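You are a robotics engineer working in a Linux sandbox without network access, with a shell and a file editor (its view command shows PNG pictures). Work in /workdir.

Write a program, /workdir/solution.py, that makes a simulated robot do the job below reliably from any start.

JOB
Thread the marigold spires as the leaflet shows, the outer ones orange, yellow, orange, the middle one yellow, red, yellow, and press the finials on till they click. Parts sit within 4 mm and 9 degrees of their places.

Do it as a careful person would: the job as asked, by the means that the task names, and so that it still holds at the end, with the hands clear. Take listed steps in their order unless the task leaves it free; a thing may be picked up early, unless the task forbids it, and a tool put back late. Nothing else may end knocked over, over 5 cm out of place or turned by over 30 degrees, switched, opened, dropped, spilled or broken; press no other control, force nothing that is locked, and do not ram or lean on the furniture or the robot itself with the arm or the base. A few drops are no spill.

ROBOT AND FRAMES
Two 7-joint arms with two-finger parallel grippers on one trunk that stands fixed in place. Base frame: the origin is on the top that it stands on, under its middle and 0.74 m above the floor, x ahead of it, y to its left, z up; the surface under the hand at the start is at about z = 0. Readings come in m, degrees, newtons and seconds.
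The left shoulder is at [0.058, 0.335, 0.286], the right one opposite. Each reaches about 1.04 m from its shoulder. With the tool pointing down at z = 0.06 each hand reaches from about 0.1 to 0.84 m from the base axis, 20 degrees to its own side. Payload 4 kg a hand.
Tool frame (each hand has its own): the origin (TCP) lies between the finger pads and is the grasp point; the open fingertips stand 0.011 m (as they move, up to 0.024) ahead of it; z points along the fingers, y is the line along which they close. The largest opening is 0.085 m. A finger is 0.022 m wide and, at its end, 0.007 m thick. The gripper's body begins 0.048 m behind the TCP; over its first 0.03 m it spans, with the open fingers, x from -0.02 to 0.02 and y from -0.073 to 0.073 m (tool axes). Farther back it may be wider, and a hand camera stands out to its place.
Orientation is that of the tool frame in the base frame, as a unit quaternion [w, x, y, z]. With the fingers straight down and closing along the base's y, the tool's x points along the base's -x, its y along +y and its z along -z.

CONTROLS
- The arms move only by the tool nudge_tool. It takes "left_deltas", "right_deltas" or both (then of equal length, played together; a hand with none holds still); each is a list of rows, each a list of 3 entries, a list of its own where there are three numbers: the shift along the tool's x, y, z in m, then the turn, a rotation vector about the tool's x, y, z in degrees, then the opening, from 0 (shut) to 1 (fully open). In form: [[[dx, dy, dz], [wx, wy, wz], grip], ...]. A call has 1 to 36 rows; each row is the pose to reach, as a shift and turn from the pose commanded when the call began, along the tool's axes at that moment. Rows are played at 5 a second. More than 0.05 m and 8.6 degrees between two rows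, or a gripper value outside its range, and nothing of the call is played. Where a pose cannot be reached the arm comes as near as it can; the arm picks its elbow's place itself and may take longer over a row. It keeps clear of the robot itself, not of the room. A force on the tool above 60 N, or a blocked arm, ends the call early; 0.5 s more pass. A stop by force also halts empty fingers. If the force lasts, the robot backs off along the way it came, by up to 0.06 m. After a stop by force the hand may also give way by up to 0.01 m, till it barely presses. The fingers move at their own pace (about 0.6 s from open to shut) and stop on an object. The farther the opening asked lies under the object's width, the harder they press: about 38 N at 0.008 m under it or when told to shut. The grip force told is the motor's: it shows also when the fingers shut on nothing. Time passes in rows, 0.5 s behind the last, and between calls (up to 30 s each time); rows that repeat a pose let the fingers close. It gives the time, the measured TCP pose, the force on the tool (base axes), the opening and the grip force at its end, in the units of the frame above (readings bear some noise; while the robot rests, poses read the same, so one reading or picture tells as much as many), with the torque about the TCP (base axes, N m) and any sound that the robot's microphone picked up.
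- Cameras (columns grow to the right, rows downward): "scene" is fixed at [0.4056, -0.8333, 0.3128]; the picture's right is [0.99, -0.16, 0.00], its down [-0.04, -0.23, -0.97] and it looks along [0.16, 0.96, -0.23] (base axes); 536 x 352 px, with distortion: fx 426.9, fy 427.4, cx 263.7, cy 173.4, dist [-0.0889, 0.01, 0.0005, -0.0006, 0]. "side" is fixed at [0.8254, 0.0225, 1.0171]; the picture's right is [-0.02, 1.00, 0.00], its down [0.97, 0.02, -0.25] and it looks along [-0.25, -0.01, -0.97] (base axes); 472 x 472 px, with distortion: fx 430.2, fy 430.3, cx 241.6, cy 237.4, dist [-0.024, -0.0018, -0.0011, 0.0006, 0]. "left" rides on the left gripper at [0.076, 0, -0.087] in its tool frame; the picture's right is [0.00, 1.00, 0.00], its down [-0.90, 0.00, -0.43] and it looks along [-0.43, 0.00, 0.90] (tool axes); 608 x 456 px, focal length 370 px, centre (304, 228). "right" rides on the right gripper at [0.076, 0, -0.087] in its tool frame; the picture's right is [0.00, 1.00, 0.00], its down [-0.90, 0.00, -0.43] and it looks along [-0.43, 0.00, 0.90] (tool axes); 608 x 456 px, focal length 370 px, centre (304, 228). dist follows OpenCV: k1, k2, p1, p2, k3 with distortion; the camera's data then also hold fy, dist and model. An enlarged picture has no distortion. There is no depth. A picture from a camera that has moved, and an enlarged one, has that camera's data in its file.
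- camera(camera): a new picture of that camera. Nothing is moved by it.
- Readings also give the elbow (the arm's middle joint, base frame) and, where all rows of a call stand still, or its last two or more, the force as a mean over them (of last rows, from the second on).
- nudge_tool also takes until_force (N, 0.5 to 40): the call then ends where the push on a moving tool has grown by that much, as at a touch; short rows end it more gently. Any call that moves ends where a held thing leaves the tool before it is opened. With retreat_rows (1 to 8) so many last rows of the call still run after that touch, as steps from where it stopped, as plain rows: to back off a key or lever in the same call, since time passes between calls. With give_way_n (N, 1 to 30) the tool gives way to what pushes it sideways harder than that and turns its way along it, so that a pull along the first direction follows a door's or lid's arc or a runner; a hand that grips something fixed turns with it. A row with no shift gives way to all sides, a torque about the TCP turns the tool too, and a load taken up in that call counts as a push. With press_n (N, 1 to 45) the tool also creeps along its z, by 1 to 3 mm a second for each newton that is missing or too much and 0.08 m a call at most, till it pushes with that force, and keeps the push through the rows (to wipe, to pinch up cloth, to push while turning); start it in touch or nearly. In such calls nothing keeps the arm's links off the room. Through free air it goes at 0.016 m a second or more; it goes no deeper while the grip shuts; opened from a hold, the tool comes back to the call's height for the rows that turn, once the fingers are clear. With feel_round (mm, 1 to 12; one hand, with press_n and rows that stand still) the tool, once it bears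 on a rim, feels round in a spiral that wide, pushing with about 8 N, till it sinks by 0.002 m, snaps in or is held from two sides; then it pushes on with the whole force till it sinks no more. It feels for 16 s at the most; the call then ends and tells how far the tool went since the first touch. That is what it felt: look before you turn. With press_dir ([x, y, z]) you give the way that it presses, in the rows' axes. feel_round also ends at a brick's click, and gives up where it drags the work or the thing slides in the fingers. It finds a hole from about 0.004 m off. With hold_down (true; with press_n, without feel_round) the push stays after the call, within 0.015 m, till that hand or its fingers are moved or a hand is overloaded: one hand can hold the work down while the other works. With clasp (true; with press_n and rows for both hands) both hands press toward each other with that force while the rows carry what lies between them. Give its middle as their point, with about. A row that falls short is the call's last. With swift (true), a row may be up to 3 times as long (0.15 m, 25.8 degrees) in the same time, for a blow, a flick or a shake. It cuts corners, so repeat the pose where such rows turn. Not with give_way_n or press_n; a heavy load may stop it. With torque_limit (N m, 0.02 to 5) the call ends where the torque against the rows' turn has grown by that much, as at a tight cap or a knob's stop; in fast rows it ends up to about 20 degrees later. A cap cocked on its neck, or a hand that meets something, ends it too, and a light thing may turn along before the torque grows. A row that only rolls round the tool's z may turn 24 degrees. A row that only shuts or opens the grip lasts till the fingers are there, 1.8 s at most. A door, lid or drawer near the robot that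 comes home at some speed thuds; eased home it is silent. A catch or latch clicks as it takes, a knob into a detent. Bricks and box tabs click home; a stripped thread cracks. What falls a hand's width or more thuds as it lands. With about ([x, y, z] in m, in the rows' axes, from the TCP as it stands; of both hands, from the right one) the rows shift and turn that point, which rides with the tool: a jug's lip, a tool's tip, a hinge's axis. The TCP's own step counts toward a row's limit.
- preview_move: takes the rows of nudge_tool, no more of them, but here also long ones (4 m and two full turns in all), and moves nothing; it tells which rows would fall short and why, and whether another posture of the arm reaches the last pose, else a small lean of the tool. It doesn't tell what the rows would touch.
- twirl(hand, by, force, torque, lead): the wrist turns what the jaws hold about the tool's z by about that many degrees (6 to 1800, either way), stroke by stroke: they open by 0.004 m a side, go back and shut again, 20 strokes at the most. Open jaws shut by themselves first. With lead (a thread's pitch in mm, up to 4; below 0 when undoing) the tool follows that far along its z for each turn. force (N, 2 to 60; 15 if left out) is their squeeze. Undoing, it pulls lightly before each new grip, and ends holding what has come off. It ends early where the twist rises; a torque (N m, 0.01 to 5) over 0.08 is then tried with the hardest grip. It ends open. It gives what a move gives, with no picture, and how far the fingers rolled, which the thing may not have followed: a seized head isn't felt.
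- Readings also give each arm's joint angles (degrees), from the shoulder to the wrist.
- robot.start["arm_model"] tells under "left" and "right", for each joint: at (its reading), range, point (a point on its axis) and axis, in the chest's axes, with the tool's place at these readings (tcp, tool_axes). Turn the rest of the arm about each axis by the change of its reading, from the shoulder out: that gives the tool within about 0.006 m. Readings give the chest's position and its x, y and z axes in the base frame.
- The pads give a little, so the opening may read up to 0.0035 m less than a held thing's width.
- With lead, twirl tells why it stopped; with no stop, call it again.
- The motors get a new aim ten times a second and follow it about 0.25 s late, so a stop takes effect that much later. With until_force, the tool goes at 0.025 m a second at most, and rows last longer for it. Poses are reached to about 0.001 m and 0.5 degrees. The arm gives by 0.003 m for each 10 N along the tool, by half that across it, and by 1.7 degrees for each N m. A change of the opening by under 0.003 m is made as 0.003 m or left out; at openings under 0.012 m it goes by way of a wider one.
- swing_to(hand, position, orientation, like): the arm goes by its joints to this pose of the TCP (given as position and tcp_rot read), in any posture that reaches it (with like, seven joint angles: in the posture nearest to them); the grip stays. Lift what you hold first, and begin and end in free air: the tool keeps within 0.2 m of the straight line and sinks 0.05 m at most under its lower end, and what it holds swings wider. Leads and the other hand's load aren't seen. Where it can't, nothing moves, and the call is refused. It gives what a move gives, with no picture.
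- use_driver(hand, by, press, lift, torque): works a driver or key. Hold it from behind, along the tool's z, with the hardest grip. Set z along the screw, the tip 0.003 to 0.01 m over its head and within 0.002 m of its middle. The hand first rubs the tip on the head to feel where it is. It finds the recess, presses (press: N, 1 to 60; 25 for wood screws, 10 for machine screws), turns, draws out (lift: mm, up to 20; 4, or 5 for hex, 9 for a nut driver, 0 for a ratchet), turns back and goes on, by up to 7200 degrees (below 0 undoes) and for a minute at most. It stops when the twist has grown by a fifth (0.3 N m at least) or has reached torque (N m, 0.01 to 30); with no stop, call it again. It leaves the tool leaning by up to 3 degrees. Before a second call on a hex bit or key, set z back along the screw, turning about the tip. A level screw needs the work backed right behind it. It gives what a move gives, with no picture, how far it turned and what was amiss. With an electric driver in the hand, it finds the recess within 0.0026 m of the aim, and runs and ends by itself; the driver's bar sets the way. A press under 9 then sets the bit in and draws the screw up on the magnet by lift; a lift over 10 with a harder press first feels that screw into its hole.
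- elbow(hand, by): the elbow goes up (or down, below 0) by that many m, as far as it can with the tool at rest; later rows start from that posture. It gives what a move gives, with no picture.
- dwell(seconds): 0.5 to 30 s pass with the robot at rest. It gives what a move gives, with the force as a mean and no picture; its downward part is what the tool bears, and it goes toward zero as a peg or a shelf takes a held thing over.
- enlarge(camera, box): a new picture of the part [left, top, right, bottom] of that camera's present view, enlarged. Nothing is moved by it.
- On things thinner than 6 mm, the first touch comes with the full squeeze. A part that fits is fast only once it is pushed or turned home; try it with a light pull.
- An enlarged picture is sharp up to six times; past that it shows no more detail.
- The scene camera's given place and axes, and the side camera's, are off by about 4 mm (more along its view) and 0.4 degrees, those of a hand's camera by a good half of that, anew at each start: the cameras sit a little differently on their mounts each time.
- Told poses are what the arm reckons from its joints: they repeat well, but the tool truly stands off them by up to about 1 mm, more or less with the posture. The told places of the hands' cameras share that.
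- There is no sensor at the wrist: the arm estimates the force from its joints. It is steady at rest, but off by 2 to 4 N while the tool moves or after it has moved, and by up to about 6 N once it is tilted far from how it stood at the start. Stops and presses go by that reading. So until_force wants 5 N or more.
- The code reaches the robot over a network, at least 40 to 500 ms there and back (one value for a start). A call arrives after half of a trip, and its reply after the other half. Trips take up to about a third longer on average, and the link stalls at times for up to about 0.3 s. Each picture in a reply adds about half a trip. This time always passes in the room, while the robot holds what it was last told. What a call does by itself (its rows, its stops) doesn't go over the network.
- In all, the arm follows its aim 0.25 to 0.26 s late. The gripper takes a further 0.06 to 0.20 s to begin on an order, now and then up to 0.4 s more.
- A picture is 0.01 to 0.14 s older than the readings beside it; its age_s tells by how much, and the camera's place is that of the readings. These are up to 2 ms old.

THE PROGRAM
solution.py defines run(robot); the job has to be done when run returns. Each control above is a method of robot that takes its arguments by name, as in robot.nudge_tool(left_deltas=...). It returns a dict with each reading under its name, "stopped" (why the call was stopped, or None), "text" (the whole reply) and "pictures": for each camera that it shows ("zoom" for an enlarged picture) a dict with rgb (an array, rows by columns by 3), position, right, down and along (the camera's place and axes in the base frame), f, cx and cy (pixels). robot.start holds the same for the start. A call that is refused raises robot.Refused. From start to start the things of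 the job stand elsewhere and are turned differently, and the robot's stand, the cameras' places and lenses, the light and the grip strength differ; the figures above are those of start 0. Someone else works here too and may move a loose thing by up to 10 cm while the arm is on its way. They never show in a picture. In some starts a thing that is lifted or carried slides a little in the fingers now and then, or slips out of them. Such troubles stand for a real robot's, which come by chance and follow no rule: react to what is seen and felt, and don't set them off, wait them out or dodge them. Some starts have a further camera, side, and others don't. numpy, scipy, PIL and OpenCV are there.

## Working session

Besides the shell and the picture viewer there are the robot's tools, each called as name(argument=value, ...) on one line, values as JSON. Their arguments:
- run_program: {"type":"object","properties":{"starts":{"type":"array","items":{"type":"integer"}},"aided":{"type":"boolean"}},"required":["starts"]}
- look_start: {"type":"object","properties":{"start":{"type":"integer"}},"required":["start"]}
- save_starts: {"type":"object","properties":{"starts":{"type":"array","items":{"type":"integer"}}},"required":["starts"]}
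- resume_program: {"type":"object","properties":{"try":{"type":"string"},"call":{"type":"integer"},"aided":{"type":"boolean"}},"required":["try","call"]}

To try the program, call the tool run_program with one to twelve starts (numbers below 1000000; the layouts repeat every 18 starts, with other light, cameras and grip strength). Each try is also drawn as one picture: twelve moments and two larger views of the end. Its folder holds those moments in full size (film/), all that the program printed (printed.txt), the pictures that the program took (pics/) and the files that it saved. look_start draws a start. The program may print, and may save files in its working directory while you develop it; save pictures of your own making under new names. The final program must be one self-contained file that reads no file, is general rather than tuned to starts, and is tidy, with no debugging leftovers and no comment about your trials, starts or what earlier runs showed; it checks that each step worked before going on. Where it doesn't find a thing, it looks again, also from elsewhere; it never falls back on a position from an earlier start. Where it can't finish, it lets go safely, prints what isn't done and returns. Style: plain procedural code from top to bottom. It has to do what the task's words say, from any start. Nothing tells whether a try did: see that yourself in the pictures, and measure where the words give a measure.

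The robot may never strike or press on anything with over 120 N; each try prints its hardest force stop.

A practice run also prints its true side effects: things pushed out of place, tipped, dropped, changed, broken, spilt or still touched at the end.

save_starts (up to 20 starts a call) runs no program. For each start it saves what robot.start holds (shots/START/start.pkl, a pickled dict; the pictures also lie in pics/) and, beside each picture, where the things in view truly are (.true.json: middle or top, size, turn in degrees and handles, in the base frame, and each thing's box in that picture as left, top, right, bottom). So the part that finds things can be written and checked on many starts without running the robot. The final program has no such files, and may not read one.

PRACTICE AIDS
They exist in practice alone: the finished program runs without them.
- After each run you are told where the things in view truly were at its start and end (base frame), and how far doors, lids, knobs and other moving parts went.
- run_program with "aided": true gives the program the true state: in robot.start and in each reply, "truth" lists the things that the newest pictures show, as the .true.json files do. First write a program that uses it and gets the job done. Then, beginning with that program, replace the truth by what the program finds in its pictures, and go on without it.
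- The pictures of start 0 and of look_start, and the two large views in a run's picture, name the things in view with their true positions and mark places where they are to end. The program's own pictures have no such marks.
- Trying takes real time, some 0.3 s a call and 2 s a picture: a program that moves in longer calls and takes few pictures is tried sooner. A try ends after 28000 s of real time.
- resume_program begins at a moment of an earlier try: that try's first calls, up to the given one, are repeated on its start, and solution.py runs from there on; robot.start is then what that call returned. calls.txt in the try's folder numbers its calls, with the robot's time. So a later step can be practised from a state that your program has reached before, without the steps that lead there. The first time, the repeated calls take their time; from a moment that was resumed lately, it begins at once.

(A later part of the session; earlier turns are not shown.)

```bash
cd /workdir; cat dev/p0_head.py dev/p1_fit.py
```

```text
"""Thread three marigold spires as the leaflet shows and press their finials on.

The hand cameras survey the bench. Each part is then measured from close by, picked up,
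measured again in the fingers, and lowered over its rod, which is sighted from two sides
just before. Lengths are in metres and angles in degrees. A tool pose is
(position, rotation matrix); a part's pose is its foot, the lower mouth of its bore, and
its axis, the direction from there to its top.
"""
import itertools
from types import SimpleNamespace

import cv2
import numpy as np
from scipy.spatial.transform import Rotation

UP = np.array([0.0, 0.0, 1.0])
HANDS = ("left", "right")

# The leaflet's steps, rod by rod.
LAYERS = (("leaf", "leaf", "leaf"),
          ("orange", "yellow", "orange"),
          ("yellow", "red", "yellow"),
          ("orange", "yellow", "orange"),
          ("finial", "finial", "finial"))

# The kit. An outline lists (radius, height) along the edges that show in a picture: of a finial its side,
# of the others the rings of the hub's top, whose petals cover the ring girth. The pads take a part at the
# height grip_at, with the fingertips up to bite beyond it. slants are the angles between the fingers and the
# part's axis with which it can go onto a rod. rests gives the height of its middle for each tilt in which it
# may be laid down, the handiest first.
MAT = np.array([0.24, 0.24, 0.008])
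PLINTH = np.array([0.25, 0.085, 0.028])
LEAFLET = np.array([0.42, 0.297])
LEAFLET_LEAN = 30.0
ROD_PITCH = 0.085
ROD_TIP = 0.150
ROD_RADIUS, ROD_POINT, ROD_END_RADIUS = 0.002, 0.003, 0.0008
SPIRE_TOP = 0.184
MARIGOLD = dict(
    height=0.032, radius=0.0225, paint="green", girth=(0.0195, 0.016),
    outline=np.array([[5.47, 32], [2.82, 32]]) / 1000, underside=np.array([[10.72, 0], [4.78, 0]]) / 1000,
    grip_at=0.016, bite=0.011, least_bite=0.004, open=0.75, shut=0.43,
    slants=(0, 12, -12, 24, -24), rests={0: 0.016, 43: 0.0195, 90: 0.0215})
LEAF = dict(
    height=0.016, radius=0.0275, paint="green", girth=(0.018, 0.006),
    outline=np.array([[11.02, 16], [2.89, 16]]) / 1000, underside=np.array([[11.0, 0], [4.9, 0]]) / 1000,
    grip_at=0.006, bite=0.007, least_bite=0.0, open=0.86, shut=0.56,
    slants=(0, 12, -12, 24, -24), rests={0: 0.008, 15: 0.014, 30: 0.02, 45: 0.024})
FINIAL = dict(
    height=0.042, radius=0.011, paint="brass",
    outline=np.array([[9.4, 0], [9.4, 12.05], [5.9, 15], [10.87, 22], [10.45, 26.75], [3.9, 35], [1.45, 42]]) / 1000,
    grip_at=0.0235, bite=0.009, least_bite=0.004, open=0.42, shut=0.1,
    slants=(48, 60, 36, 72, 84), rests={87: 0.012, 110: 0.0175, 0: 0.021})
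SHAPES = dict(orange=MARIGOLD, yellow=MARIGOLD, red=MARIGOLD, leaf=LEAF, finial=FINIAL)

# The robot.
SIDES = dict(left=np.array([1, 1, 1]), right=np.array([1, -1, 1]))
SHOULDER = np.array([0.06, 0.335, 0.286])
UPPER_ARM, FOREARM, WRIST_TO_TCP = 0.4208, 0.3144, 0.3095
FULL_OPENING = 0.085
CLEAR_OF_FINGERS = (np.arange(456)[:, None] < 280) | (np.abs(np.arange(608) - 304) < 94)

# The left hand's places (x, y, z, lean) for the survey; the right hand mirrors them. The first is its rest.
SURVEY = ((0.40, 0.46, 0.40, 0), (0.36, 0.22, 0.39, -5), (0.49, 0.13, 0.40, 0), (0.53, 0.36, 0.40, 0),
          (0.62, 0.13, 0.39, -25), (0.66, 0.27, 0.37, -45), (0.62, 0.42, 0.39, -25))
CELL = 0.0025
MEETING = np.array([0.48, 0.0, 0.38])


class Stuck(Exception):
    """The job cannot go on."""


def log(*words):  # dev
    with open("log.txt", "a") as file:  # dev
        print(*[np.round(w, 4).tolist() if isinstance(w, (float, np.ndarray, np.floating)) else w for w in words], file=file)  # dev


# ---------------------------------------------------------------- geometry

def unit(v):
    return v / np.maximum(np.linalg.norm(v, axis=-1, keepdims=True), 1e-12)


def dot(a, b):
    return np.sum(a * b, axis=-1)


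def angle(a, b):
    return np.degrees(np.arccos(np.clip(dot(unit(a), unit(b)), -1, 1)))


def turn(axis, degrees):
    return Rotation.from_rotvec(np.multiply.outer(np.radians(degrees), unit(axis))).as_matrix()


def euler(axes, degrees):
    return Rotation.from_euler(axes, degrees, degrees=True).as_matrix()


def turn_between(first, second):
    """The angle between orientations."""
    return np.degrees(Rotation.from_matrix(np.swapaxes(first, -1, -2) @ second).magnitude())


def align(a, b):
    """The smallest rotation that takes direction a to direction b."""
    return turn(np.cross(a, b) + 1e-9 * across(a)[0], angle(a, b))


def heading(degrees, from_up=90.0):
    """The direction of that azimuth which stands from_up degrees off the vertical."""
    return turn(UP, degrees) @ turn(np.array([0.0, 1, 0]), from_up) @ UP


def azimuth(direction):
    return np.degrees(np.arctan2(direction[1], direction[0]))


def across(axis):
    """Two unit vectors square to the axis and to each other."""
    first = unit(np.cross(axis, np.eye(3)[np.argmin(np.abs(axis))]))
    return first, np.cross(axis, first)


def pointing_down(yaw, lean=0.0):
    """Tool axes with the fingers down, the camera facing yaw, and the camera's side lowered by lean."""
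    return turn(UP, yaw) @ turn(np.array([0.0, -1, 0]), lean) @ np.diag([-1.0, 1, -1])


def middle(part):
    return part["foot"] + part["axis"] * SHAPES[part["kind"]]["height"] / 2


def in_tool(part, pose):
    return dict(part, foot=(part["foot"] - pose[0]) @ pose[1], axis=part["axis"] @ pose[1])


def in_base(part, pose):
    return dict(part, foot=pose[0] + pose[1] @ part["foot"], axis=pose[1] @ part["axis"])


def shifted(pose, shift):
    return pose[0] + shift, pose[1]


def box(centre, axes, size):
    return dict(centre=centre, axes=axes, half=np.asarray(size) / 2)


# ---------------------------------------------------------------- fitting shapes to pictures

def project(pic, points):
    rays = points - pic["position"]
    depth = np.maximum(rays @ pic["along"], 1e-4)
    return np.stack([pic["cx"] + pic["f"] * (rays @ pic["right"]) / depth,
                     pic["cy"] + pic["f"] * (rays @ pic["down"]) / depth], axis=-1)


def sight_lines(pic, pixels):
    pixels = np.asarray(pixels, float)
    return unit(pic["along"] + (pixels[..., :1] - pic["cx"]) / pic["f"] * pic["right"]
                + (pixels[..., 1:] - pic["cy"]) / pic["f"] * pic["down"])


def pixel_size(pic, point):
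    return (point - pic["position"]) @ pic["along"] / pic["f"]


def sample(image, pixels):
    """The image at a 2-d grid of pixels; zero outside it."""
    return cv2.remap(image, pixels.astype(np.float32), None, cv2.INTER_LINEAR)


def paints(pic):
    """Masks of the kit's colours."""
    hue, sat, value = cv2.split(cv2.cvtColor(cv2.GaussianBlur(pic["image"], (0, 0), 0.7) / 255,
                                             cv2.COLOR_RGB2HSV))
    hue = (hue + 60) % 360 - 60
    vivid = (sat > 0.8) & (value > 0.15)
    glaring = (sat < 0.4) & (value < 0.85)
    green = (hue > 58 - 7 * glaring) & (hue < 170) & (sat > 0.15) & (value > 0.09)
    return dict(green=green, leaf=green,
                red=vivid & (hue > -20) & (hue < 10),
                orange=vivid & (hue >= 10) & (hue < 33),
                yellow=vivid & (hue >= 33) & (hue < 58),
                brass=(hue > 24) & (hue < 55) & (sat > 0.69) & (value > 0.06))


def contrast(pic, paint):
    """Two channels: how much each pixel has of the paint (gleams and shade aside), and its brightness."""
    red, green, blue = cv2.split(cv2.GaussianBlur(pic["image"], (0, 0), 0.9))
    if paint == "brass":
        tint = 300 * (red - blue) / (red + 4)
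    else:
        tint = 300 * np.clip((green - red) / (green + red + 8), -0.15, 0.1)
    return np.dstack([tint, 9 * np.sqrt(red + green + 10)])


def edges_of(outline, foot, axis, eye):
    """The visible edges of a turned shape, rims and flanks: points, tangents and outward directions."""
    first, second = across(axis)
    edges = []
    runs = unit(np.diff(outline, axis=0))
    runs = np.concatenate([[[1, 0]], runs, [[-1, 0]]])
    for (radius, height), before, after in zip(outline, runs, runs[1:]):
        if angle(before, after) > 20:
            around = np.linspace(0, 2 * np.pi, int(12 + 4000 * radius), endpoint=False)[:, None]
            spokes = np.cos(around) * first + np.sin(around) * second
            outward = (before + after)[1] * spokes - (before + after)[0] * axis
            edges.append((foot + height * axis + radius * spokes, np.cross(axis, spokes), unit(outward)))
    eye_height = (eye - foot) @ axis
    toward = eye - foot - eye_height * axis
    for (r0, h0), (r1, h1) in zip(outline, outline[1:]):
        cosine = (r0 + (r1 - r0) / (h1 - h0) * (eye_height - h0)) / np.linalg.norm(toward)
        if abs(cosine) < 0.98:
            share = np.linspace(0.1, 0.9, int(4 + 900 * np.hypot(r1 - r0, h1 - h0)))[:, None]
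            for side in (-1, 1):
                spoke = cosine * unit(toward) + side * np.sqrt(1 - cosine ** 2) * np.cross(axis, unit(toward))
                flank = (h1 - h0) * axis + (r1 - r0) * spoke
                edges.append((foot + h0 * axis + r0 * spoke + share * flank,
                              np.tile(unit(flank), (len(share), 1)), np.tile(spoke, (len(share), 1))))
    points, tangents, outward = (np.concatenate(column) for column in zip(*edges))
    reach = np.geomspace(0.0004, 0.04, 14)
    way = points[:, None] - foot + np.concatenate([reach, -reach])[:, None] * unit(eye - points)[:, None]
    heights = way @ axis
    radii = np.linalg.norm(way - heights[..., None] * axis, axis=-1)
    clear = radii > np.interp(heights, outline[:, 1], outline[:, 0], 0, 0) - 0.00005
    seen = clear[:, :len(reach)].all(axis=1)
    return points[seen], tangents[seen], (outward * clear.all(axis=1)[:, None])[seen]


def rings_of(outline, foot, axis):
    """Points and tangents of the circles (radius, height) round the axis."""
    first, second = across(axis)
    around = np.linspace(0, 2 * np.pi, 36, endpoint=False)[:, None]
    spokes = np.cos(around) * first + np.sin(around) * second
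    points = np.concatenate([foot + height * axis + radius * spokes for radius, height in outline])
    return points, np.tile(np.cross(axis, spokes), (len(outline), 1))


def from_below(pic, kind, foot, axis):
    """Whether the camera faces the underside of a hub, which has rings of its own."""
    return kind != "finial" and angle(pic["position"] - foot, axis) > 90


def shown_outline(pic, kind, foot, axis):
    return SHAPES[kind]["underside" if from_below(pic, kind, foot, axis) else "outline"]


def petal_share(pic, masks, kind, foot, axis, shifts=np.zeros((1, 1, 2))):
    """For each shift over the picture: how much of the part's girth shows its colours."""
    if kind == "finial":
        return 0
    pixels = project(pic, rings_of([SHAPES[kind]["girth"]], foot, axis)[0])
    return sample((masks["green"] | masks[kind]).astype(np.float32), pixels + shifts).mean(axis=1)


def face_of(outline, foot, axis, eye):
    """Points that must show the shape's own colour."""
    if np.ptp(outline[:, 1]) == 0:
        return rings_of(outline, foot, axis)[0].reshape(2, -1, 3).mean(axis=0)
    heights = np.linspace(outline[0, 1], outline[-1, 1], 14)[1:-1, None]
    side = unit(np.cross(axis, eye - foot)) * np.interp(heights, outline[:, 1], outline[:, 0])
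    return np.concatenate([foot + heights * axis + share * side for share in (-0.65, 0, 0.65)])


def edge_pixels(pic, outline, foot, axis):
    """Edge points, their pixels and their normals; on the silhouette, which is flagged, these point out."""
    if np.ptp(outline[:, 1]) == 0:
        points, tangents = rings_of(outline, foot, axis)
        outward = np.zeros_like(points)
    else:
        points, tangents, outward = edges_of(outline, foot, axis, pic["position"])
    pixels = project(pic, points)
    normals = unit(project(pic, points + 1e-4 * tangents) - pixels)[:, ::-1] * [1, -1]
    facing = ((project(pic, points + 1e-4 * outward) - pixels) * normals).sum(axis=1)
    return points, pixels, normals * np.where(facing < 0, -1, 1)[:, None], outward.any(axis=1)


def edge_strength(slopes, outer):
    """From the two channels' slopes along the normals: a silhouette must lose its paint outward."""
    tint, bright = slopes[..., 0], slopes[..., 1]
    return np.where(outer, np.maximum(0.2 * np.abs(bright) - tint, 0), np.hypot(tint, bright))


def rough_fits(pic, masks, kind, guesses, reach):
    """Slides each guessed pose over the picture; gives the poses that match, best first."""
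    shape = SHAPES[kind]
    size = pixel_size(pic, guesses[0][0] + guesses[0][1] * shape["height"] / 2)
    stride = max(1.3, 0.0005 / size)
    smooth = cv2.GaussianBlur(contrast(pic, shape["paint"]), (0, 0), 0.9 * stride)
    dx, dy = (cv2.Sobel(smooth, cv2.CV_32F, *order) * stride / 8 for order in ((1, 0), (0, 1)))
    paint = cv2.GaussianBlur(masks[shape["paint"]].astype(np.float32), (0, 0), stride)
    steps = np.arange(-reach / size, reach / size + 1, 1.5 * stride)
    shifts = np.stack(np.meshgrid(steps, steps), axis=-1).reshape(-1, 1, 2)
    found = []
    for foot, axis in guesses:
        outline = shown_outline(pic, kind, foot, axis)
        _, pixels, normals, outer = edge_pixels(pic, outline, foot, axis)
        pixels, normals, outer = (column[outer | ~outer.any()][::2] for column in (pixels, normals, outer))
        strength = edge_strength(sample(dx, pixels + shifts) * normals[:, :1]
                                 + sample(dy, pixels + shifts) * normals[:, 1:], outer)
        face = project(pic, face_of(outline, foot, axis, pic["position"]))
        score = (strength / (strength + 8)).mean(axis=1) + 0.3 * sample(paint, face + shifts).mean(axis=1)
        score += 0.4 * petal_share(pic, masks, kind, foot, axis, shifts)
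        du, dv = shifts[score.argmax(), 0] * size
        found.append((score.max(), foot + du * pic["right"] + dv * pic["down"], axis))
    return [pose[1:] for pose in sorted(found, key=lambda pose: -pose[0])]


def edge_offsets(image, pixels, normals, outer, span):
    """For each edge point: how far off the picture's edge lies, and whether there is one."""
    step = max(0.5, span / 12)
    offsets = np.arange(-np.ceil(span / step) - 2, np.ceil(span / step) + 3) * step
    strips = sample(image, pixels[:, None] + offsets[:, None] * normals[:, None])
    slope = edge_strength((strips[:, 2:] - strips[:, :-2]) / (2 * step), outer[:, None])
    before, here, after = slope[:, :-2], slope[:, 1:-1], slope[:, 2:]
    peaks = (here >= before) & (here > after) & (here > 1.5)
    merit = peaks * here * np.exp(-(offsets[2:-2] / span) ** 2)
    best = np.arange(len(pixels)), merit.argmax(axis=1)
    bend = np.minimum(before[best] - 2 * here[best] + after[best], -1e-6)
    offset = offsets[2:-2][best[1]] + step * (before[best] - after[best]) / (2 * bend)
    inside = (pixels > span + 3).all(axis=1) & (pixels < np.array(image.shape[1::-1]) - span - 4).all(axis=1)
    return offset, peaks[best] & inside


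def fine_fit(pic, kind, foot, axis, tilt_free):
    """Pulls a pose onto the picture's edges. Gives foot, axis and the share of edges that agree."""
    outline, image = shown_outline(pic, kind, foot, axis), contrast(pic, SHAPES[kind]["paint"])
    if kind != "finial" and abs(unit(pic["position"] - foot) @ axis) > 0.97:
        tilt_free /= 4  # seen squarely, a ring hardly shows its tilt
    lever = outline[:, 1].mean()
    start, start_axis = foot + lever * axis, axis
    centre = start
    size = pixel_size(pic, centre)
    prior = np.array([1 / 0.01] * 3 + [1 / np.radians(tilt_free)] * 3) * 0.7
    for share in (1.0, 0.8, 0.6, 0.4, 0.3, 0.2, 0.15, 0.15):
        span = max(share * min(0.0025, 0.25 * outline[:, 0].max() + 0.0005) / size, 2.0 + share)
        points, pixels, normals, outer = edge_pixels(pic, outline, centre - lever * axis, axis)
        offset, found = edge_offsets(image, pixels, normals, outer, span)
        if share > 0.5 and outer.any():
            found &= outer
        nudges = [*np.eye(3), *(np.cross(about, points - centre) for about in np.eye(3))]
        gains = np.stack([dot(project(pic, points + 1e-5 * nudge) - pixels, normals) / 1e-5 for nudge in nudges], 1)
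        drift = np.concatenate([centre - start, np.cross(start_axis, axis)])
        change = np.zeros(6)
        for width in (1.0, 0.5, 0.3, 0.2):
            weight = found / (1 + ((offset - gains @ change) / (width * span)) ** 2) / max(1, span / 5) ** 2
            change = np.linalg.solve(gains.T @ (gains * weight[:, None]) + np.diag(prior ** 2),
                                     gains.T @ (offset * weight) - prior ** 2 * drift)
        centre, axis = centre + change[:3], Rotation.from_rotvec(change[3:]).apply(axis)
    agree = found & (np.abs(offset - gains @ change) < max(1.0, 0.0002 / size))
    return centre - lever * axis, axis, agree.mean()


def fit_part(pic, kind, guesses, reach, tilt_free):
    """The part's pose in the picture, within reach of one of the guesses; None if it isn't there.

    A ring tilted the other way about the line of sight looks the same: the petals tell which it is,
    and the first guess settles near ties.
    """
    masks = paints(pic)
    ranked = rough_fits(pic, masks, kind, guesses, reach)
    fits = [fine_fit(pic, kind, *pose, tilt_free) for below in (False, True)
            for pose in [pose for pose in ranked if from_below(pic, kind, *pose) == below][:7]]
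    foot, axis, agree = max(fits, key=lambda fit: fit[2] + petal_share(pic, masks, kind, *fit[:2])
                            - 0.003 * min(angle(fit[1], guesses[0][1]), 45))
    face = project(pic, face_of(shown_outline(pic, kind, foot, axis), foot, axis, pic["position"]))
    painted = sample(masks[SHAPES[kind]["paint"]].astype(np.float32), face[None]).mean()
    log("   fit", foot, axis, "petals %.2f" % np.mean(petal_share(pic, masks, kind, foot, axis)), "agree %.2f painted %.2f" % (agree, painted))  # dev
    return dict(foot=foot, axis=axis) if agree > (0.52 if kind == "finial" else 0.68) and painted > 0.3 else None


def rod_in(pic, tip, bare):
    """Where the picture shows a rod's tip, on the upright plane through its noted place; None if it doesn't.

    On that plane the rod is a straight bar. Its colour finds it, and its edges, which gleams don't hide, place it.
    """
    grain, eye = 0.0001, pic["position"] - tip
    side, steep = unit(np.cross(UP, eye)), np.clip(eye[2] / np.hypot(*eye[:2]), 0.1, 4)
    heights, offsets = np.arange(-0.05, 0.03, grain), np.arange(-0.02, 0.02, grain)
    view = sample(cv2.GaussianBlur(pic["image"], (0, 0), 0.9),
                  project(pic, tip + heights[:, None, None] * UP + offsets[:, None] * side))
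    green, blue = cv2.split(view[..., 1:] / (view[..., :1] + 2))
    brassy = 1 / (1 + (10 * green - 5.5 - 5.5 * np.minimum(blue, 0.2)) ** 2 + np.maximum(5 * blue - 0.6, 0) ** 2)
    dx, dy = (np.linalg.norm(cv2.Sobel(np.sqrt(view), cv2.CV_32F, *order), axis=2) for order in ((1, 0), (0, 1)))
    edges = 1 - 1.5 / (1.5 + np.maximum(dx - dy * max(steep, 1), 0))

    u, h = np.meshgrid(np.arange(-40, 41) * grain, np.arange(-bare, 0.003 + 0.001 * steep, grain))
    shaft, levels = h < -ROD_POINT, np.linspace(-ROD_POINT, 0, 16)[:, None, None]
    radii = np.interp(levels, [-ROD_POINT, 0], [ROD_RADIUS, ROD_END_RADIUS])
    body = (np.hypot(u, (h - levels) / steep) <= radii).any(axis=0) | shaft & (np.abs(u) <= ROD_RADIUS)
    around = cv2.dilate(body.astype(np.uint8), np.ones((int(10 + 10 * steep), 25))) > body

    def mean(field, mask):
        return cv2.filter2D(field, -1, mask / mask.sum(), anchor=(40, int(bare / grain)), borderType=0)

    bar = mean(brassy, body) - np.maximum(mean(brassy, around & (u < 0)), mean(brassy, around & (u > 0))) / 2
    point = mean(brassy, body & (h > -0.005)) - mean(brassy, around & (np.abs(u) < ROD_RADIUS))
    flanks = np.prod([mean(edges, shaft & (np.abs(u - way * ROD_RADIUS) < 1.5 * grain)) for way in (-1, 1)], axis=0)
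    score = (bar + point / 2 + 1.5 * np.sqrt(np.abs(flanks))) * (np.abs(heights) < 0.004 + 0.015 * steep)[:, None]
    row, column = np.unravel_index(score.argmax(), score.shape)
    column = (cv2.GaussianBlur(flanks, (0, 0), 1)[row] * (np.abs(offsets - offsets[column]) < 0.0008)).argmax()
    log("   fit", tip + heights[row] * UP + offsets[column] * side, "rod agree %.2f steep %.1f" % (score.max(), steep))  # dev
    return tip + heights[row] * UP + offsets[column] * side if score.max() > 1.25 else None
```

```bash
cd /workdir; cat dev/p2_bench.py
```

```text
# ---------------------------------------------------------------- reading the bench from several pictures

def colour_gains(pics):
    """Channel gains that give the bench's wood its usual colour."""
    pixels = np.concatenate([pic["rgb"][:280:4, ::4].reshape(-1, 3) for pic in pics]).astype(np.float32)
    hue, sat, value = cv2.cvtColor(pixels[None] / 255, cv2.COLOR_RGB2HSV)[0].T
    wood = pixels[(hue > 22) & (hue < 50) & (sat > 0.38) & (sat < 0.75) & (value > 0.5) & (value < 0.98)]
    if len(wood) < 500:
        return np.ones(3)
    return np.array([1, 0.78, 0.48]) / np.median(wood / wood[:, :1], axis=0)


def map_cells(z):
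    """The cells of a square map of the bench at one height."""
    steps = np.arange(-0.7, 0.7, CELL)
    x, y = np.meshgrid(0.5 + steps, steps)
    return np.dstack([x, y, np.full_like(x, z)])


def top_view(pics, z, trait):
    """How dark, reddish or pale (0 to 1) the map's cells are at one height, and which of them were seen."""
    cells, total = map_cells(z), 0
    for pic in pics:
        red, green, blue = cv2.split(pic["image"] + 1)
        field = dict(dark=(0.9 - green / np.percentile(green[:280], 70)) / 0.3,
                     reddish=(0.76 - green / red) / 0.12, pale=(blue / red - 0.53) / 0.17)[trait]
        layers = np.dstack([np.clip(field, 0, 1), np.ones_like(field)]) * CLEAR_OF_FINGERS[..., None]
        total = total + sample(layers.astype(np.float32), project(pic, cells))
    return total[..., 0] / (total[..., 1] + 0.05), total[..., 1] > 0.5


def best_rectangle(field, size, yaws):
    """The rectangle of that size whose sides stand out most on the map: its contrast, middle and yaw."""
    cells, strip, found = map_cells(0), 6, []
    length, width = np.round(np.divide(size[:2], 2 * CELL)).astype(int)
    for yaw in yaws:
        spin = cv2.getRotationMatrix2D((len(field) / 2, len(field) / 2), float(yaw), 1)
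        turned = cv2.warpAffine(field, spin, field.shape)
        sides = []
        for axis, half, window in ((1, length, (strip, 2 * width)), (0, width, (2 * length, strip))):
            mean = cv2.blur(turned, window)
            step = np.roll(mean, strip // 2, axis) - np.roll(mean, -strip // 2, axis)
            sides += [-np.roll(step, half, axis), np.roll(step, -half, axis)]
        score = np.min(sides, axis=0) + np.mean(sides, axis=0)
        _, best, _, pixel = cv2.minMaxLoc(score)
        column, row = cv2.invertAffineTransform(spin) @ [*pixel, 1] - 0.5 * turn(UP, yaw)[:2, :2].sum(axis=1)
        found.append((best, cells[0, 0] + CELL * np.array([column, row, 0]), yaw))
    return max(found, key=lambda rectangle: rectangle[0])


def spot_plinth(pics):
    score, centre, yaw = best_rectangle(top_view(pics, PLINTH[2], "reddish")[0], PLINTH, range(0, 180, 2))
    log('plinth %.2f'%score,centre,yaw)  # dev
    return box(centre + UP * PLINTH[2] / 2, turn(UP, yaw), PLINTH) if score > 0.5 else None


def spot_mats(pics):
    field, mats = top_view(pics, MAT[2], "dark")[0], []
    for _ in range(2):
        score, centre, yaw = best_rectangle(field, MAT, range(0, 90, 2))
        log('mat %.2f'%score,centre,yaw)  # dev
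        if score > 0.5:
            mats.append(box(centre + UP * MAT[2] / 2, turn(UP, yaw), MAT))
        field[np.linalg.norm(map_cells(0) - centre, axis=2) < 0.17] = 0
    return mats


def spot_leaflet(pics, plinth):
    """The pale leaflet that leans facing the plinth, as a box that takes in the struts behind it."""
    heights = (0.003, 0.035, 0.08, 0.13)
    maps = {z: np.dstack(top_view(pics, z, "pale")).astype(np.float32) for z in heights}
    maps = {z: cv2.blur(layers, (3, 3)) for z, layers in maps.items()}
    corner, half, back = map_cells(0)[0, 0], LEAFLET[0] / 2, np.tan(np.radians(LEAFLET_LEAN))
    edges = [[(x, 0.012, x, -0.012, heights[0]) for x in np.linspace(0.02 - half, half - 0.02, 12)]]
    edges += [[(side * (half - 0.012), z * back, side * (half + 0.012), z * back, z) for z in heights[1:]]
              for side in (-1, 1)]
    offsets = np.dstack(np.meshgrid(np.arange(-0.3, 0.3, 0.005), np.arange(0.08, 0.45, 0.005), 0))
    found = []
    for yaw in range(0, 360, 2):
        axes = turn(UP, yaw)
        feet = plinth["centre"] * [1, 1, 0] + offsets @ axes.T
        contrasts = []
        for edge in edges:
            total = seen = 0
            for x_in, y_in, x_out, y_out, z in edge:
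                inner, outer = (sample(maps[z], (feet + axes @ [x, y, 0] - corner)[..., :2] / CELL)
                                for x, y in ((x_in, y_in), (x_out, y_out)))
                both = inner[..., 1] * outer[..., 1] > 0.99
                total, seen = total + both * (inner[..., 0] - outer[..., 0]), seen + both
            contrasts.append((total + 0.2 * (len(edge) - seen)) / len(edge))
        score = np.min(contrasts, axis=0) + contrasts[0] + np.mean(contrasts[1:], axis=0)
        best = np.unravel_index(score.argmax(), score.shape)
        found.append((score[best], feet[best], yaw))
    score, foot, yaw = max(found, key=lambda leaflet: leaflet[0])
    log('leaflet %.2f/%.2f'%(score,max(f[0] for f in found if abs((f[2]-yaw+180)%360-180)>20)),foot,yaw)  # dev
    if score < 1.3:
        return None
    axes = turn(UP, yaw) @ turn(np.array([-1.0, 0, 0]), LEAFLET_LEAN)
    size = np.array([LEAFLET[0], 0.2, LEAFLET[1]])
    return box(foot + axes @ (size * [0, 0.5, 0.5]), axes, size)


def disc(radius):
    steps = np.arange(-16, 17) * CELL
    return (np.hypot(*np.meshgrid(steps, steps)) <= radius).astype(np.uint8)


def patches_of(masks, pixels, kind):
    """Where on the map one picture shows a kind's colour; a green hub within a marigold counts too."""
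    own, green = (sample(masks[paint].astype(np.float32), pixels)
                  for paint in ("brass" if kind == "finial" else kind, "green"))
    hubs = green * cv2.morphologyEx(own, cv2.MORPH_CLOSE, disc(0.015)) * (SHAPES[kind] is MARIGOLD)
    return cv2.morphologyEx(np.maximum(own, hubs), cv2.MORPH_CLOSE, disc(0.005))


def spot_parts(pics, leaflet, rods):
    """Loose parts: patches of a part's colour and size that the pictures show at the same place."""
    cells, normal, views = map_cells(0.02), leaflet["axes"][:, 1], []
    for pic in pics:
        rays = cells - pic["position"]
        share = ((leaflet["centre"] - pic["position"]) @ normal - leaflet["half"][1]) / (rays @ normal + 1e-9)
        hits = (pic["position"] + share[..., None] * rays - leaflet["centre"]) @ leaflet["axes"]
        hidden = (np.abs(hits) < leaflet["half"] + 0.01).all(axis=2) & (share > 0) & (share < 1.05)
        clear, pixels = CLEAR_OF_FINGERS.astype(np.float32), project(pic, cells)
        for rod in rods:
            for z in np.arange(PLINTH[2] + 0.008, stack_top(rod), 0.016):
                point = rod["tip"] * [1, 1, 0] + z * UP
                centre = np.clip(project(pic, point), -2000, 2000).astype(int).tolist()
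                cv2.circle(clear, centre, int(0.028 / max(pixel_size(pic, point), 0.0002)), 0, -1)
        views.append((paints(pic), pixels, sample(clear, pixels) * ~hidden))
    sightings = np.maximum(sum(seen for _, _, seen in views), 2)
    spots = []
    for kind in ("orange", "yellow", "red", "leaf", "finial"):
        patches = sum(patches_of(masks, pixels, kind) * seen for masks, pixels, seen in views) / sightings
        core, ring = disc(max(0.8 * SHAPES[kind]["radius"], 0.0125)), disc(0.04) - disc(0.031)
        score = cv2.GaussianBlur(cv2.filter2D(patches, -1, core / core.sum() - ring / ring.sum()), (0, 0), 1.5)
        peaks = (score > 0.5) & (score == cv2.dilate(score, disc(0.03)))
        for cell, value in zip(cells[peaks], score[peaks]):
            spots.append(dict(kind=kind, foot=cell * [1, 1, 0] + MAT[2] * UP, axis=UP, score=value))
    # Brass and yellow silk pass for each other; silk that fills a marigold's width comes first.
    parts = []
    for spot in sorted(spots, key=lambda spot: -spot["score"] if spot["kind"] != "finial" else -0.63):
        from_rods = min(np.linalg.norm((spot["foot"] - rod["tip"])[:2]) for rod in rods)
        if from_rods > 0.032 and all(np.linalg.norm(spot["foot"] - part["foot"]) > 0.026 for part in parts):
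            # The plinth's shade can pass for brass, so a spot there is tried last.
            parts.append(dict(spot, score=spot["score"] - 1.5 * (from_rods < 0.055)))
    return parts
```

```bash
cd /workdir; cat dev/p3_plan.py
```

```text
# ---------------------------------------------------------------- room for the hand, reach of the arm

def fingertip(opening):
    """How far the fingertips stand ahead of the TCP."""
    return np.interp(opening, [0.25, 0.36, 0.56, 0.76, 1], [0.0237, 0.0234, 0.0211, 0.0174, 0.0108])


def finger_corners(opening):
    return np.array([[x, side * (opening * FULL_OPENING / 2 + y), fingertip(opening)]
                     for x in (-0.011, 0, 0.011) for y in (0, 0.007) for side in (-1, 1)])


def hand_balls(opening):
    """Balls (x, y, z, radius) in tool axes that cover the fingers, the hand, its camera and the wrist."""
    gap, tip = opening * FULL_OPENING / 2, fingertip(opening)
    half = [(x, gap + 0.0035, tip - back, 0.004) for x in (-0.0075, 0.0075) for back in (0.0035, 0.014, 0.026)]
    half += [(0, gap + 0.004, tip - 0.022, 0.011), (0, gap + 0.008, tip - 0.042, 0.014),
             (0, gap + 0.019, tip - 0.06, 0.015), (0, 0.052, -0.066 - 0.02 * opening, 0.017),
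             (0, 0.018, -0.068, 0.022), (0.055, 0.025, -0.147, 0.028)]
    centre = [(0.076, 0, -0.087, 0.025), (0.05, 0, -0.1, 0.02), (-0.035, 0, -0.09, 0.025), (0, 0, -0.11, 0.042)]
    centre += [(0, 0, -back, 0.048) for back in (0.15, 0.19, 0.23, 0.27, 0.31)]
    return np.concatenate([half, np.multiply(half, [1, -1, 1, 1]), centre])


def box_distance(points, block):
    beyond = np.abs((points - block["centre"]) @ block["axes"]) - block["half"]
    return np.linalg.norm(np.maximum(beyond, 0), axis=-1) + np.minimum(beyond.max(axis=-1), 0)


def cylinder_distance(points, foot, axis, radius, height):
    along = (points - foot) @ axis
    sideways = np.linalg.norm(points - foot - along[..., None] * axis, axis=-1) - radius
    endways = np.abs(along - height / 2) - height / 2
    return np.hypot(np.maximum(sideways, 0), np.maximum(endways, 0)) + np.minimum(np.maximum(sideways, endways), 0)


def floor_at(job, points):
    """The height of what lies under the points: bench, mat or plinth."""
    height = np.zeros(points.shape[:-1])
    for slab in job.mats + [job.plinth]:
        over = (np.abs((points - slab["centre"]) @ slab["axes"]) < slab["half"] + 0.003)[..., :2].all(axis=-1)
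        height = np.maximum(height, over * 2 * slab["half"][2])
    return height


def stack_top(rod):
    return PLINTH[2] + sum(SHAPES[kind]["height"] for kind in rod["parts"])


def cylinders(job, hand, ignore):
    """The robot's posts, its resting upper arm, the loose parts and the spires as (foot, axis, radius, height)."""
    found = [(SHOULDER * SIDES[side] * [1, 1, 0], UP, *((0.06, 0.33) if side == hand else (0.085, 0.75)))
             for side in HANDS]
    found.append((np.zeros(3), UP, 0.05, 1.0))
    for part in job.parts:
        shape = SHAPES[part["kind"]]
        if part is not ignore:
            radius = shape["radius"] if part.get("measured") else max(shape["radius"] + 0.002, 0.022)
            found.append((part["foot"], part["axis"], radius, shape["height"]))
    for rod in job.rods:
        if rod is not ignore:
            base = rod["tip"] * [1, 1, 0]
            found.append((base, UP, 0.0275, min(stack_top(rod), 0.14)))
            found.append((base, UP, 0.012, SPIRE_TOP) if "finial" in rod["parts"] else (base, UP, 0.005, ROD_TIP))
    return found


def joints_for(hand, poses):
    """For each pose the arm's joint angles with the elbow up. The right arm mirrors the left."""
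    mirror = SIDES[hand]
    places, rotations = (np.array(column) for column in zip(*poses))
    wrists = (places - WRIST_TO_TCP * rotations[:, :, 2]) * mirror - SHOULDER
    span = np.linalg.norm(wrists, axis=1)
    bend, slack = np.degrees(np.arccos(np.clip(
        [(span ** 2 - UPPER_ARM ** 2 - FOREARM ** 2) / (2 * UPPER_ARM * FOREARM),
         (span ** 2 + UPPER_ARM ** 2 - FOREARM ** 2) / (2 * UPPER_ARM * span)], -1, 1)))
    bearing, lift = azimuth(wrists.T), angle(wrists, UP) - slack
    forearms = euler("ZY", np.column_stack([bearing, lift + bend]))
    wrist_turns = np.swapaxes(forearms, 1, 2) @ (rotations * np.outer(mirror, mirror)) @ turn(UP, 180)
    roll = np.degrees(np.arctan2(wrist_turns[:, 1, 2], wrist_turns[:, 0, 2]))
    twist = np.degrees(np.arctan2(wrist_turns[:, 2, 1], -wrist_turns[:, 2, 0]))
    return np.column_stack([-bearing, lift, 0 * lift, bend, roll, angle(wrist_turns[:, :, 2], UP), twist])


def arm_at(hand, joints):
    """For each row of joint angles the tool's place and orientation, the wrist and the elbow."""
    mirror = SIDES[hand]
    upper_arms = euler("ZYZ", joints[:, :3] * [-1, 1, 1])
    forearms = upper_arms @ euler("YZ", joints[:, 3:5])
    tools = forearms @ euler("YZ", joints[:, 5:] + [0, 180])
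    elbows = SHOULDER + UPPER_ARM * upper_arms[:, :, 2]
    wrists = elbows + FOREARM * forearms[:, :, 2]
    places = wrists + WRIST_TO_TCP * tools[:, :, 2]
    return places * mirror, tools * np.outer(mirror, mirror), wrists * mirror, elbows * mirror


def strain(joints):
    """How much of its handy range the arm uses; 1 is all of it. A straight wrist isn't handy."""
    return np.max(np.abs(joints - [0, 0, 0, 81, 0, 57, 0]) / [165, 120, 170, 61, 115, 55, 160], axis=1)


def body_balls(hand, joints, opening, held):
    """For each posture the centres of balls round hand, load and forearm; their radii; which aren't at the fingers."""
    places, rotations, wrists, elbows = arm_at(hand, joints)
    balls = hand_balls(opening)
    if held is not None:
        balls = np.vstack([balls, [*middle(held), 0.024]])
    forearm = wrists[:, None] + np.array([0.2, 0.4, 0.6])[:, None] * (elbows - wrists)[:, None]
    centres = np.concatenate([places[:, None] + np.einsum("nij,bj->nbi", rotations, balls[:, :3]), forearm], axis=1)
    return centres, np.concatenate([balls[:, 3], [0.06] * 3]), np.concatenate([balls[:, 2] < -0.03, [True] * 3])


def clearance(job, hand, joints, opening, ignore=None, held=None):
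    """For each posture the least distance of hand, load and forearm from anything."""
    centres, radii, behind_fingers = body_balls(hand, joints, opening, held)
    distances = [np.where(behind_fingers, centres[..., 2] - MAT[2], 1), box_distance(centres, job.plinth),
                 box_distance(centres, job.leaflet) - 0.012]
    distances += [cylinder_distance(centres, *cylinder) for cylinder in cylinders(job, hand, ignore)]
    return (np.min(distances, axis=0) - radii).min(axis=1)


def near_spires(job, hand, joints):
    """For each posture: whether the hand could meet the spires there, had someone pushed the plinth meanwhile."""
    top = SPIRE_TOP if any("finial" in rod["parts"] for rod in job.rods) else ROD_TIP
    zone = box(job.plinth["centre"] * [1, 1, 0], job.plinth["axes"], [0.44, 0.28, 2 * top + 0.02])
    centres, radii, _ = body_balls(hand, joints, job.grip[hand], job.held)
    return (box_distance(centres, zone) < radii).any(axis=1)


def awkwardness(job, hand, poses, opening, ignore=None):
    """A cost for each pose that grows as room or range run short, and is infinite where they are used up."""
    joints = joints_for(hand, poses)
    room, use = clearance(job, hand, joints, opening, ignore), strain(joints)
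    cost = 4 * np.clip(1 - room / 0.025, 0, 1) ** 2 + 3 * np.clip(use / 0.3 - 7 / 3, 0, 1) ** 2
    return np.where((room > 0.002) & (use < 1), cost, np.inf)


# ---------------------------------------------------------------- choosing grasps and ways

def grasp_poses(job, part, grip, rotations):
    """For each orientation the deepest grasp whose fingertips clear the floor, and its bite (-1 for none)."""
    closed = 2 * grip["radius"] / FULL_OPENING
    corners = np.concatenate([finger_corners(grip["open"]), finger_corners(closed)])
    bites = np.arange(grip["bite"], grip["least_bite"] - 0.0031, -0.0005)
    sideways = (0.008 * rotations[:, 2, :1] + grip.get("aside", 0)) * rotations[:, :, 0]
    places = ((part["foot"] + grip["grip_at"] * part["axis"] + sideways)[:, None]
              + (bites - fingertip(closed))[:, None] * rotations[:, None, :, 2])
    tips = places[:, :, None] + np.einsum("nij,cj->nci", rotations, corners)[:, None]
    clear = (tips[..., 2] > floor_at(job, tips) + 0.0015).all(axis=2)
    deepest = clear.argmax(axis=1)
    poses = list(zip(places[np.arange(len(places)), deepest], rotations))
    return poses, np.where(clear.any(axis=1), bites[deepest], -1)


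def backed_off(pose, distance=0.05):
    return shifted(pose, -distance * pose[1][:, 2])


def lifted(job, part, pose):
    """The pose straight above in which the part is clear of the bench and of any rod beside or in it."""
    at_rod = any(np.linalg.norm((part["foot"] - rod["tip"])[:2]) < 0.03 for rod in job.rods)
    return shifted(pose, (ROD_TIP + 0.015 - part["foot"][2] if at_rod else 0.04) * UP)


def holding_at(held, rotation, foot, axis=UP):
    """The tool pose next to that orientation which puts the held part at this foot and axis."""
    rotation = align(rotation @ held["axis"], axis) @ rotation
    return foot - rotation @ held["foot"], rotation


def rod_poses(held, rod, rotation):
    """The poses at a rod: two from which it is sighted past the part, one just over its tip and one to let go in."""
    over = holding_at(held, rotation, rod["tip"] + 0.007 * UP)
    if held["kind"] == "finial":
        looks = [shifted(over, 0.01 * UP + side * over[1][:, 1]) for side in (0.025, -0.025)]
    else:
        looks = [(rod["tip"] - over[1] @ [0, side, 0.065], over[1]) for side in (-0.05, 0.05)]
    sink = min(ROD_TIP + 0.005 - stack_top(rod), over[0][2] - (ROD_TIP - 0.042))
    return looks + [over, shifted(over, -sink * UP)]


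def placings(job, hand, held, rod):
    """The orientations in which this hand can put the held part on the rod, as (cost, orientation), best first."""
    rotations = pointing_down(np.arange(0, 360, 12))
    poses = [pose for rotation in rotations for pose in rod_poses(held, rod, rotation)]
    costs = awkwardness(job, hand, poses, SHAPES[held["kind"]]["open"], rod).reshape(-1, 4).max(axis=1)
    return [(costs[i], poses[4 * i][1]) for i in np.argsort(costs) if np.isfinite(costs[i])]


def cheapest(options):
    return sorted(options, key=lambda option: option["cost"])


def roomy_grasps(job, hand, part, grip, rotations):
    """The grasps in these orientations for which this hand has room, each with its cost."""
    poses, bites = grasp_poses(job, part, grip, rotations)
    stages = [stage for pose in poses for stage in (pose, backed_off(pose), lifted(job, part, pose))]
    costs = awkwardness(job, hand, stages, grip["open"], part).reshape(-1, 3).max(axis=1)
    costs += 400 * (grip["bite"] - bites) + 8 * np.abs(rotations[:, 2, 1]) + 2 * (hand != job.hand)
    costs += turn_between(pose_of(job, hand)[1], rotations) / 150
    for failed in part.get("failed", []):
        costs += 20 * (turn_between(failed, rotations) < 20)
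    return [dict(cost=costs[i], hand=hand, grip=grip, pose=poses[i], bite=bites[i], then="mat")
            for i in np.flatnonzero(np.isfinite(costs) & (bites > -1))]


def grasps(job, part, rod):
    """The ways to take the part across its axis, each with what follows: the rod, the other hand or a mat."""
    shape, found = SHAPES[part["kind"]], []
    for slant, hand in itertools.product(range(-168, 181, 12), HANDS):
        rotations = align(UP, part["axis"]) @ pointing_down(azimuth(part["axis"]) + np.arange(0, 360, 7.5), slant)
        rotations = rotations[rotations[:, 2, 2] < -0.6]
        options = roomy_grasps(job, hand, part, shape, rotations) if len(rotations) else []
        onward = options and slant in shape["slants"] and placings(job, hand, in_tool(part, options[0]["pose"]), rod)
        for grasp in options:
            if onward and grasp["bite"] > shape["least_bite"] - 0.0001:
                then, extra = "rod", onward[0][0] + shape["slants"].index(slant)
            elif abs(slant) > 150 and part["kind"] != "finial":
                then, extra = "hand", 12 + (180 - abs(slant)) / 8
            else:
                off_rest = abs(abs(slant) - next(iter(shape["rests"])))
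                then, extra = "mat", 17 + off_rest / 8 + 2 * (slant > 96) + grasp["pose"][1][2, 2]
            found.append(dict(grasp, cost=grasp["cost"] + extra, then=then))
            found[-1]["slant"] = slant  # dev
    return found


def rough_grasps(job, part):
    """Last resorts for a part that lies tight against something: wide jaws close on it from any side."""
    shape, found = SHAPES[part["kind"]], []
    for lean, aside, hand in itertools.product(range(-40, 41, 10), np.linspace(-0.01, 0.01, 5), HANDS):
        grip = dict(shape, open=max(shape["open"], 0.66), shut=0.1, aside=aside)
        for grasp in roomy_grasps(job, hand, part, grip, pointing_down(np.arange(0, 360, 10), lean)):
            askew = abs(np.sin(2 * np.radians(angle(grasp["pose"][1][:, 1], part["axis"]))))
            found.append(dict(grasp, cost=grasp["cost"] + 40 + 6 * askew + 200 * abs(aside)))
            found[-1]["slant"] = 1000 + lean  # dev
    return found


def meeting(job, giver, taker):
    """The best way for the hands to face each other, fingers crosswise: the giver's pose and the taker's axes."""
    opening, axis = SHAPES[job.held["kind"]]["open"], np.array([0, -1.0, 0]) * SIDES[giver]
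    rotations = align(UP, axis) @ turn(UP, np.arange(0, 360, 15))
    giving = [holding_at(job.held, rotation, MEETING, axis) for rotation in rotations]
    taking = [(MEETING + 0.05 * axis, rotation @ np.diag([-1.0, 1, -1])) for rotation in rotations]
    costs = [awkwardness(job, hand, poses, opening) + strain(joints_for(hand, poses))
             for hand, poses in ((giver, giving), (taker, taking))]
    i, j = min(((i, (i + quarter) % 24) for i in range(24) for quarter in (6, 18)),
               key=lambda pair: costs[0][pair[0]] + costs[1][pair[1]])
    return giving[i], taking[j][1]


def layings(job, rod):
    """The ways to lay the held part on a free spot of a mat, easy to take for the rod, best first.

    Each has three poses: above the spot, on it and backed off.
    """
    kind, grip = job.held["kind"], job.held["grip"]
    steps = np.linspace(-0.08, 0.08, 7)
    grid = [mat["centre"] + mat["axes"] @ [x, y, MAT[2] / 2] for mat in job.mats for x in steps for y in steps]
    spots = []
    for spot in sorted(grid, key=lambda spot: np.linalg.norm(spot - [0.42, 0, 0])):
        if all(np.linalg.norm(spot - other) > 0.062 for other in spots + [middle(part) for part in job.parts]):
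            spots.append(spot)
    level = turn(UP, -azimuth(pointing_down(0) @ job.held["axis"])) @ pointing_down(0)
    found = []
    for spot in spots[:5]:
        onward = None
        for yaw in range(0, 360, 30):
            for rank, (tilt, rise) in enumerate(grip["rests"].items()):
                axis = heading(yaw, tilt)
                foot = spot + (rise + 0.0005) * UP - grip["height"] / 2 * axis
                pose = holding_at(job.held, turn(UP, yaw) @ level, foot, axis)
                poses = [shifted(pose, 0.04 * UP), pose, backed_off(pose)]
                cost = awkwardness(job, job.hand, poses, grip["open"]).max() + 3 * pose[1][2, 2]
                fingertips = pose[0] + finger_corners(grip["open"]) @ pose[1].T
                if np.isfinite(cost) and pose[1][2, 2] < -0.25 and fingertips[:, 2].min() > MAT[2] - 0.001:
                    if onward is None or kind == "finial":
                        lying = in_base(job.held, pose) if kind == "finial" else dict(kind=kind, foot=spot, axis=UP)
                        onward = min([grasp["cost"] for grasp in grasps(job, lying, rod)], default=99)
                    found.append((cost + onward + 8 * rank, poses))
                    break
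    found.sort(key=lambda laying: laying[0])
    log("layings", [(round(float(c), 1), middle(in_base(job.held, p[1])).round(3).tolist(), in_base(job.held, p[1])["axis"].round(2).tolist()) for c, p in found[:3]])  # dev
    return [poses for _, poses in found]


def sweep(start, goal, step=0.044):
    """Poses from start to goal along a line, turning evenly."""
    spin = Rotation.from_matrix(goal[1] @ start[1].T).as_rotvec()
    count = max(np.linalg.norm(goal[0] - start[0]) / step, turn_between(start[1], goal[1]) / 7.6)
    shares = np.linspace(0, 1, int(count) + 2)[1:, None]
    return list(zip(start[0] + shares * (goal[0] - start[0]),
                    Rotation.from_rotvec(shares * spin).as_matrix() @ start[1]))


def line_is_free(job, hand, start, goal, ignore):
    """Whether the straight way is in reach and no tighter than its ends."""
    joints = joints_for(hand, [start] + sweep(start, goal, step=0.01))
    room, use = clearance(job, hand, joints, job.grip[hand], ignore, job.held), strain(joints)
    return room.min() > min(room[0], room[-1], 0.01) - 0.003 and use.max() < max(use[0], use[-1], 1) + 0.01


def perches(job, hand, pose, ignore):
    """Poses in free air, straight over this one or drawn in toward the shoulder, as (length of way, pose)."""
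    inward = unit((SHOULDER * SIDES[hand] - pose[0]) * [1, 1, 0])
    rises = np.unique(np.maximum(np.array([0.13, 0.18, 0.22, 0.26, 0.3, 0.35, 0.41]) - pose[0][2], 0))
    shifts = np.unique([rise * (UP + pull * inward) for rise in rises for pull in (0, 0.6, 1.2)], axis=0)
    return [(np.linalg.norm(shift), shifted(pose, shift)) for shift in shifts
            if line_is_free(job, hand, pose, shifted(pose, shift), ignore)
            and strain(joints_for(hand, [shifted(pose, shift)]))[0] < 1]


def swing_risk(job, hand, first, last):
    """For a swing between two postures: 0 if it is free, 1 if it passes low beside the spires, else infinite."""
    joints = np.linspace(first, last, 8 + int(np.abs(last - first).max() / 3))
    room = clearance(job, hand, joints, job.grip[hand], None, job.held)
    if room.min() < 0.035 or arm_at(hand, joints)[0][:, 2].min() < 0.11:
        return np.inf
    return int(near_spires(job, hand, joints).any())
```

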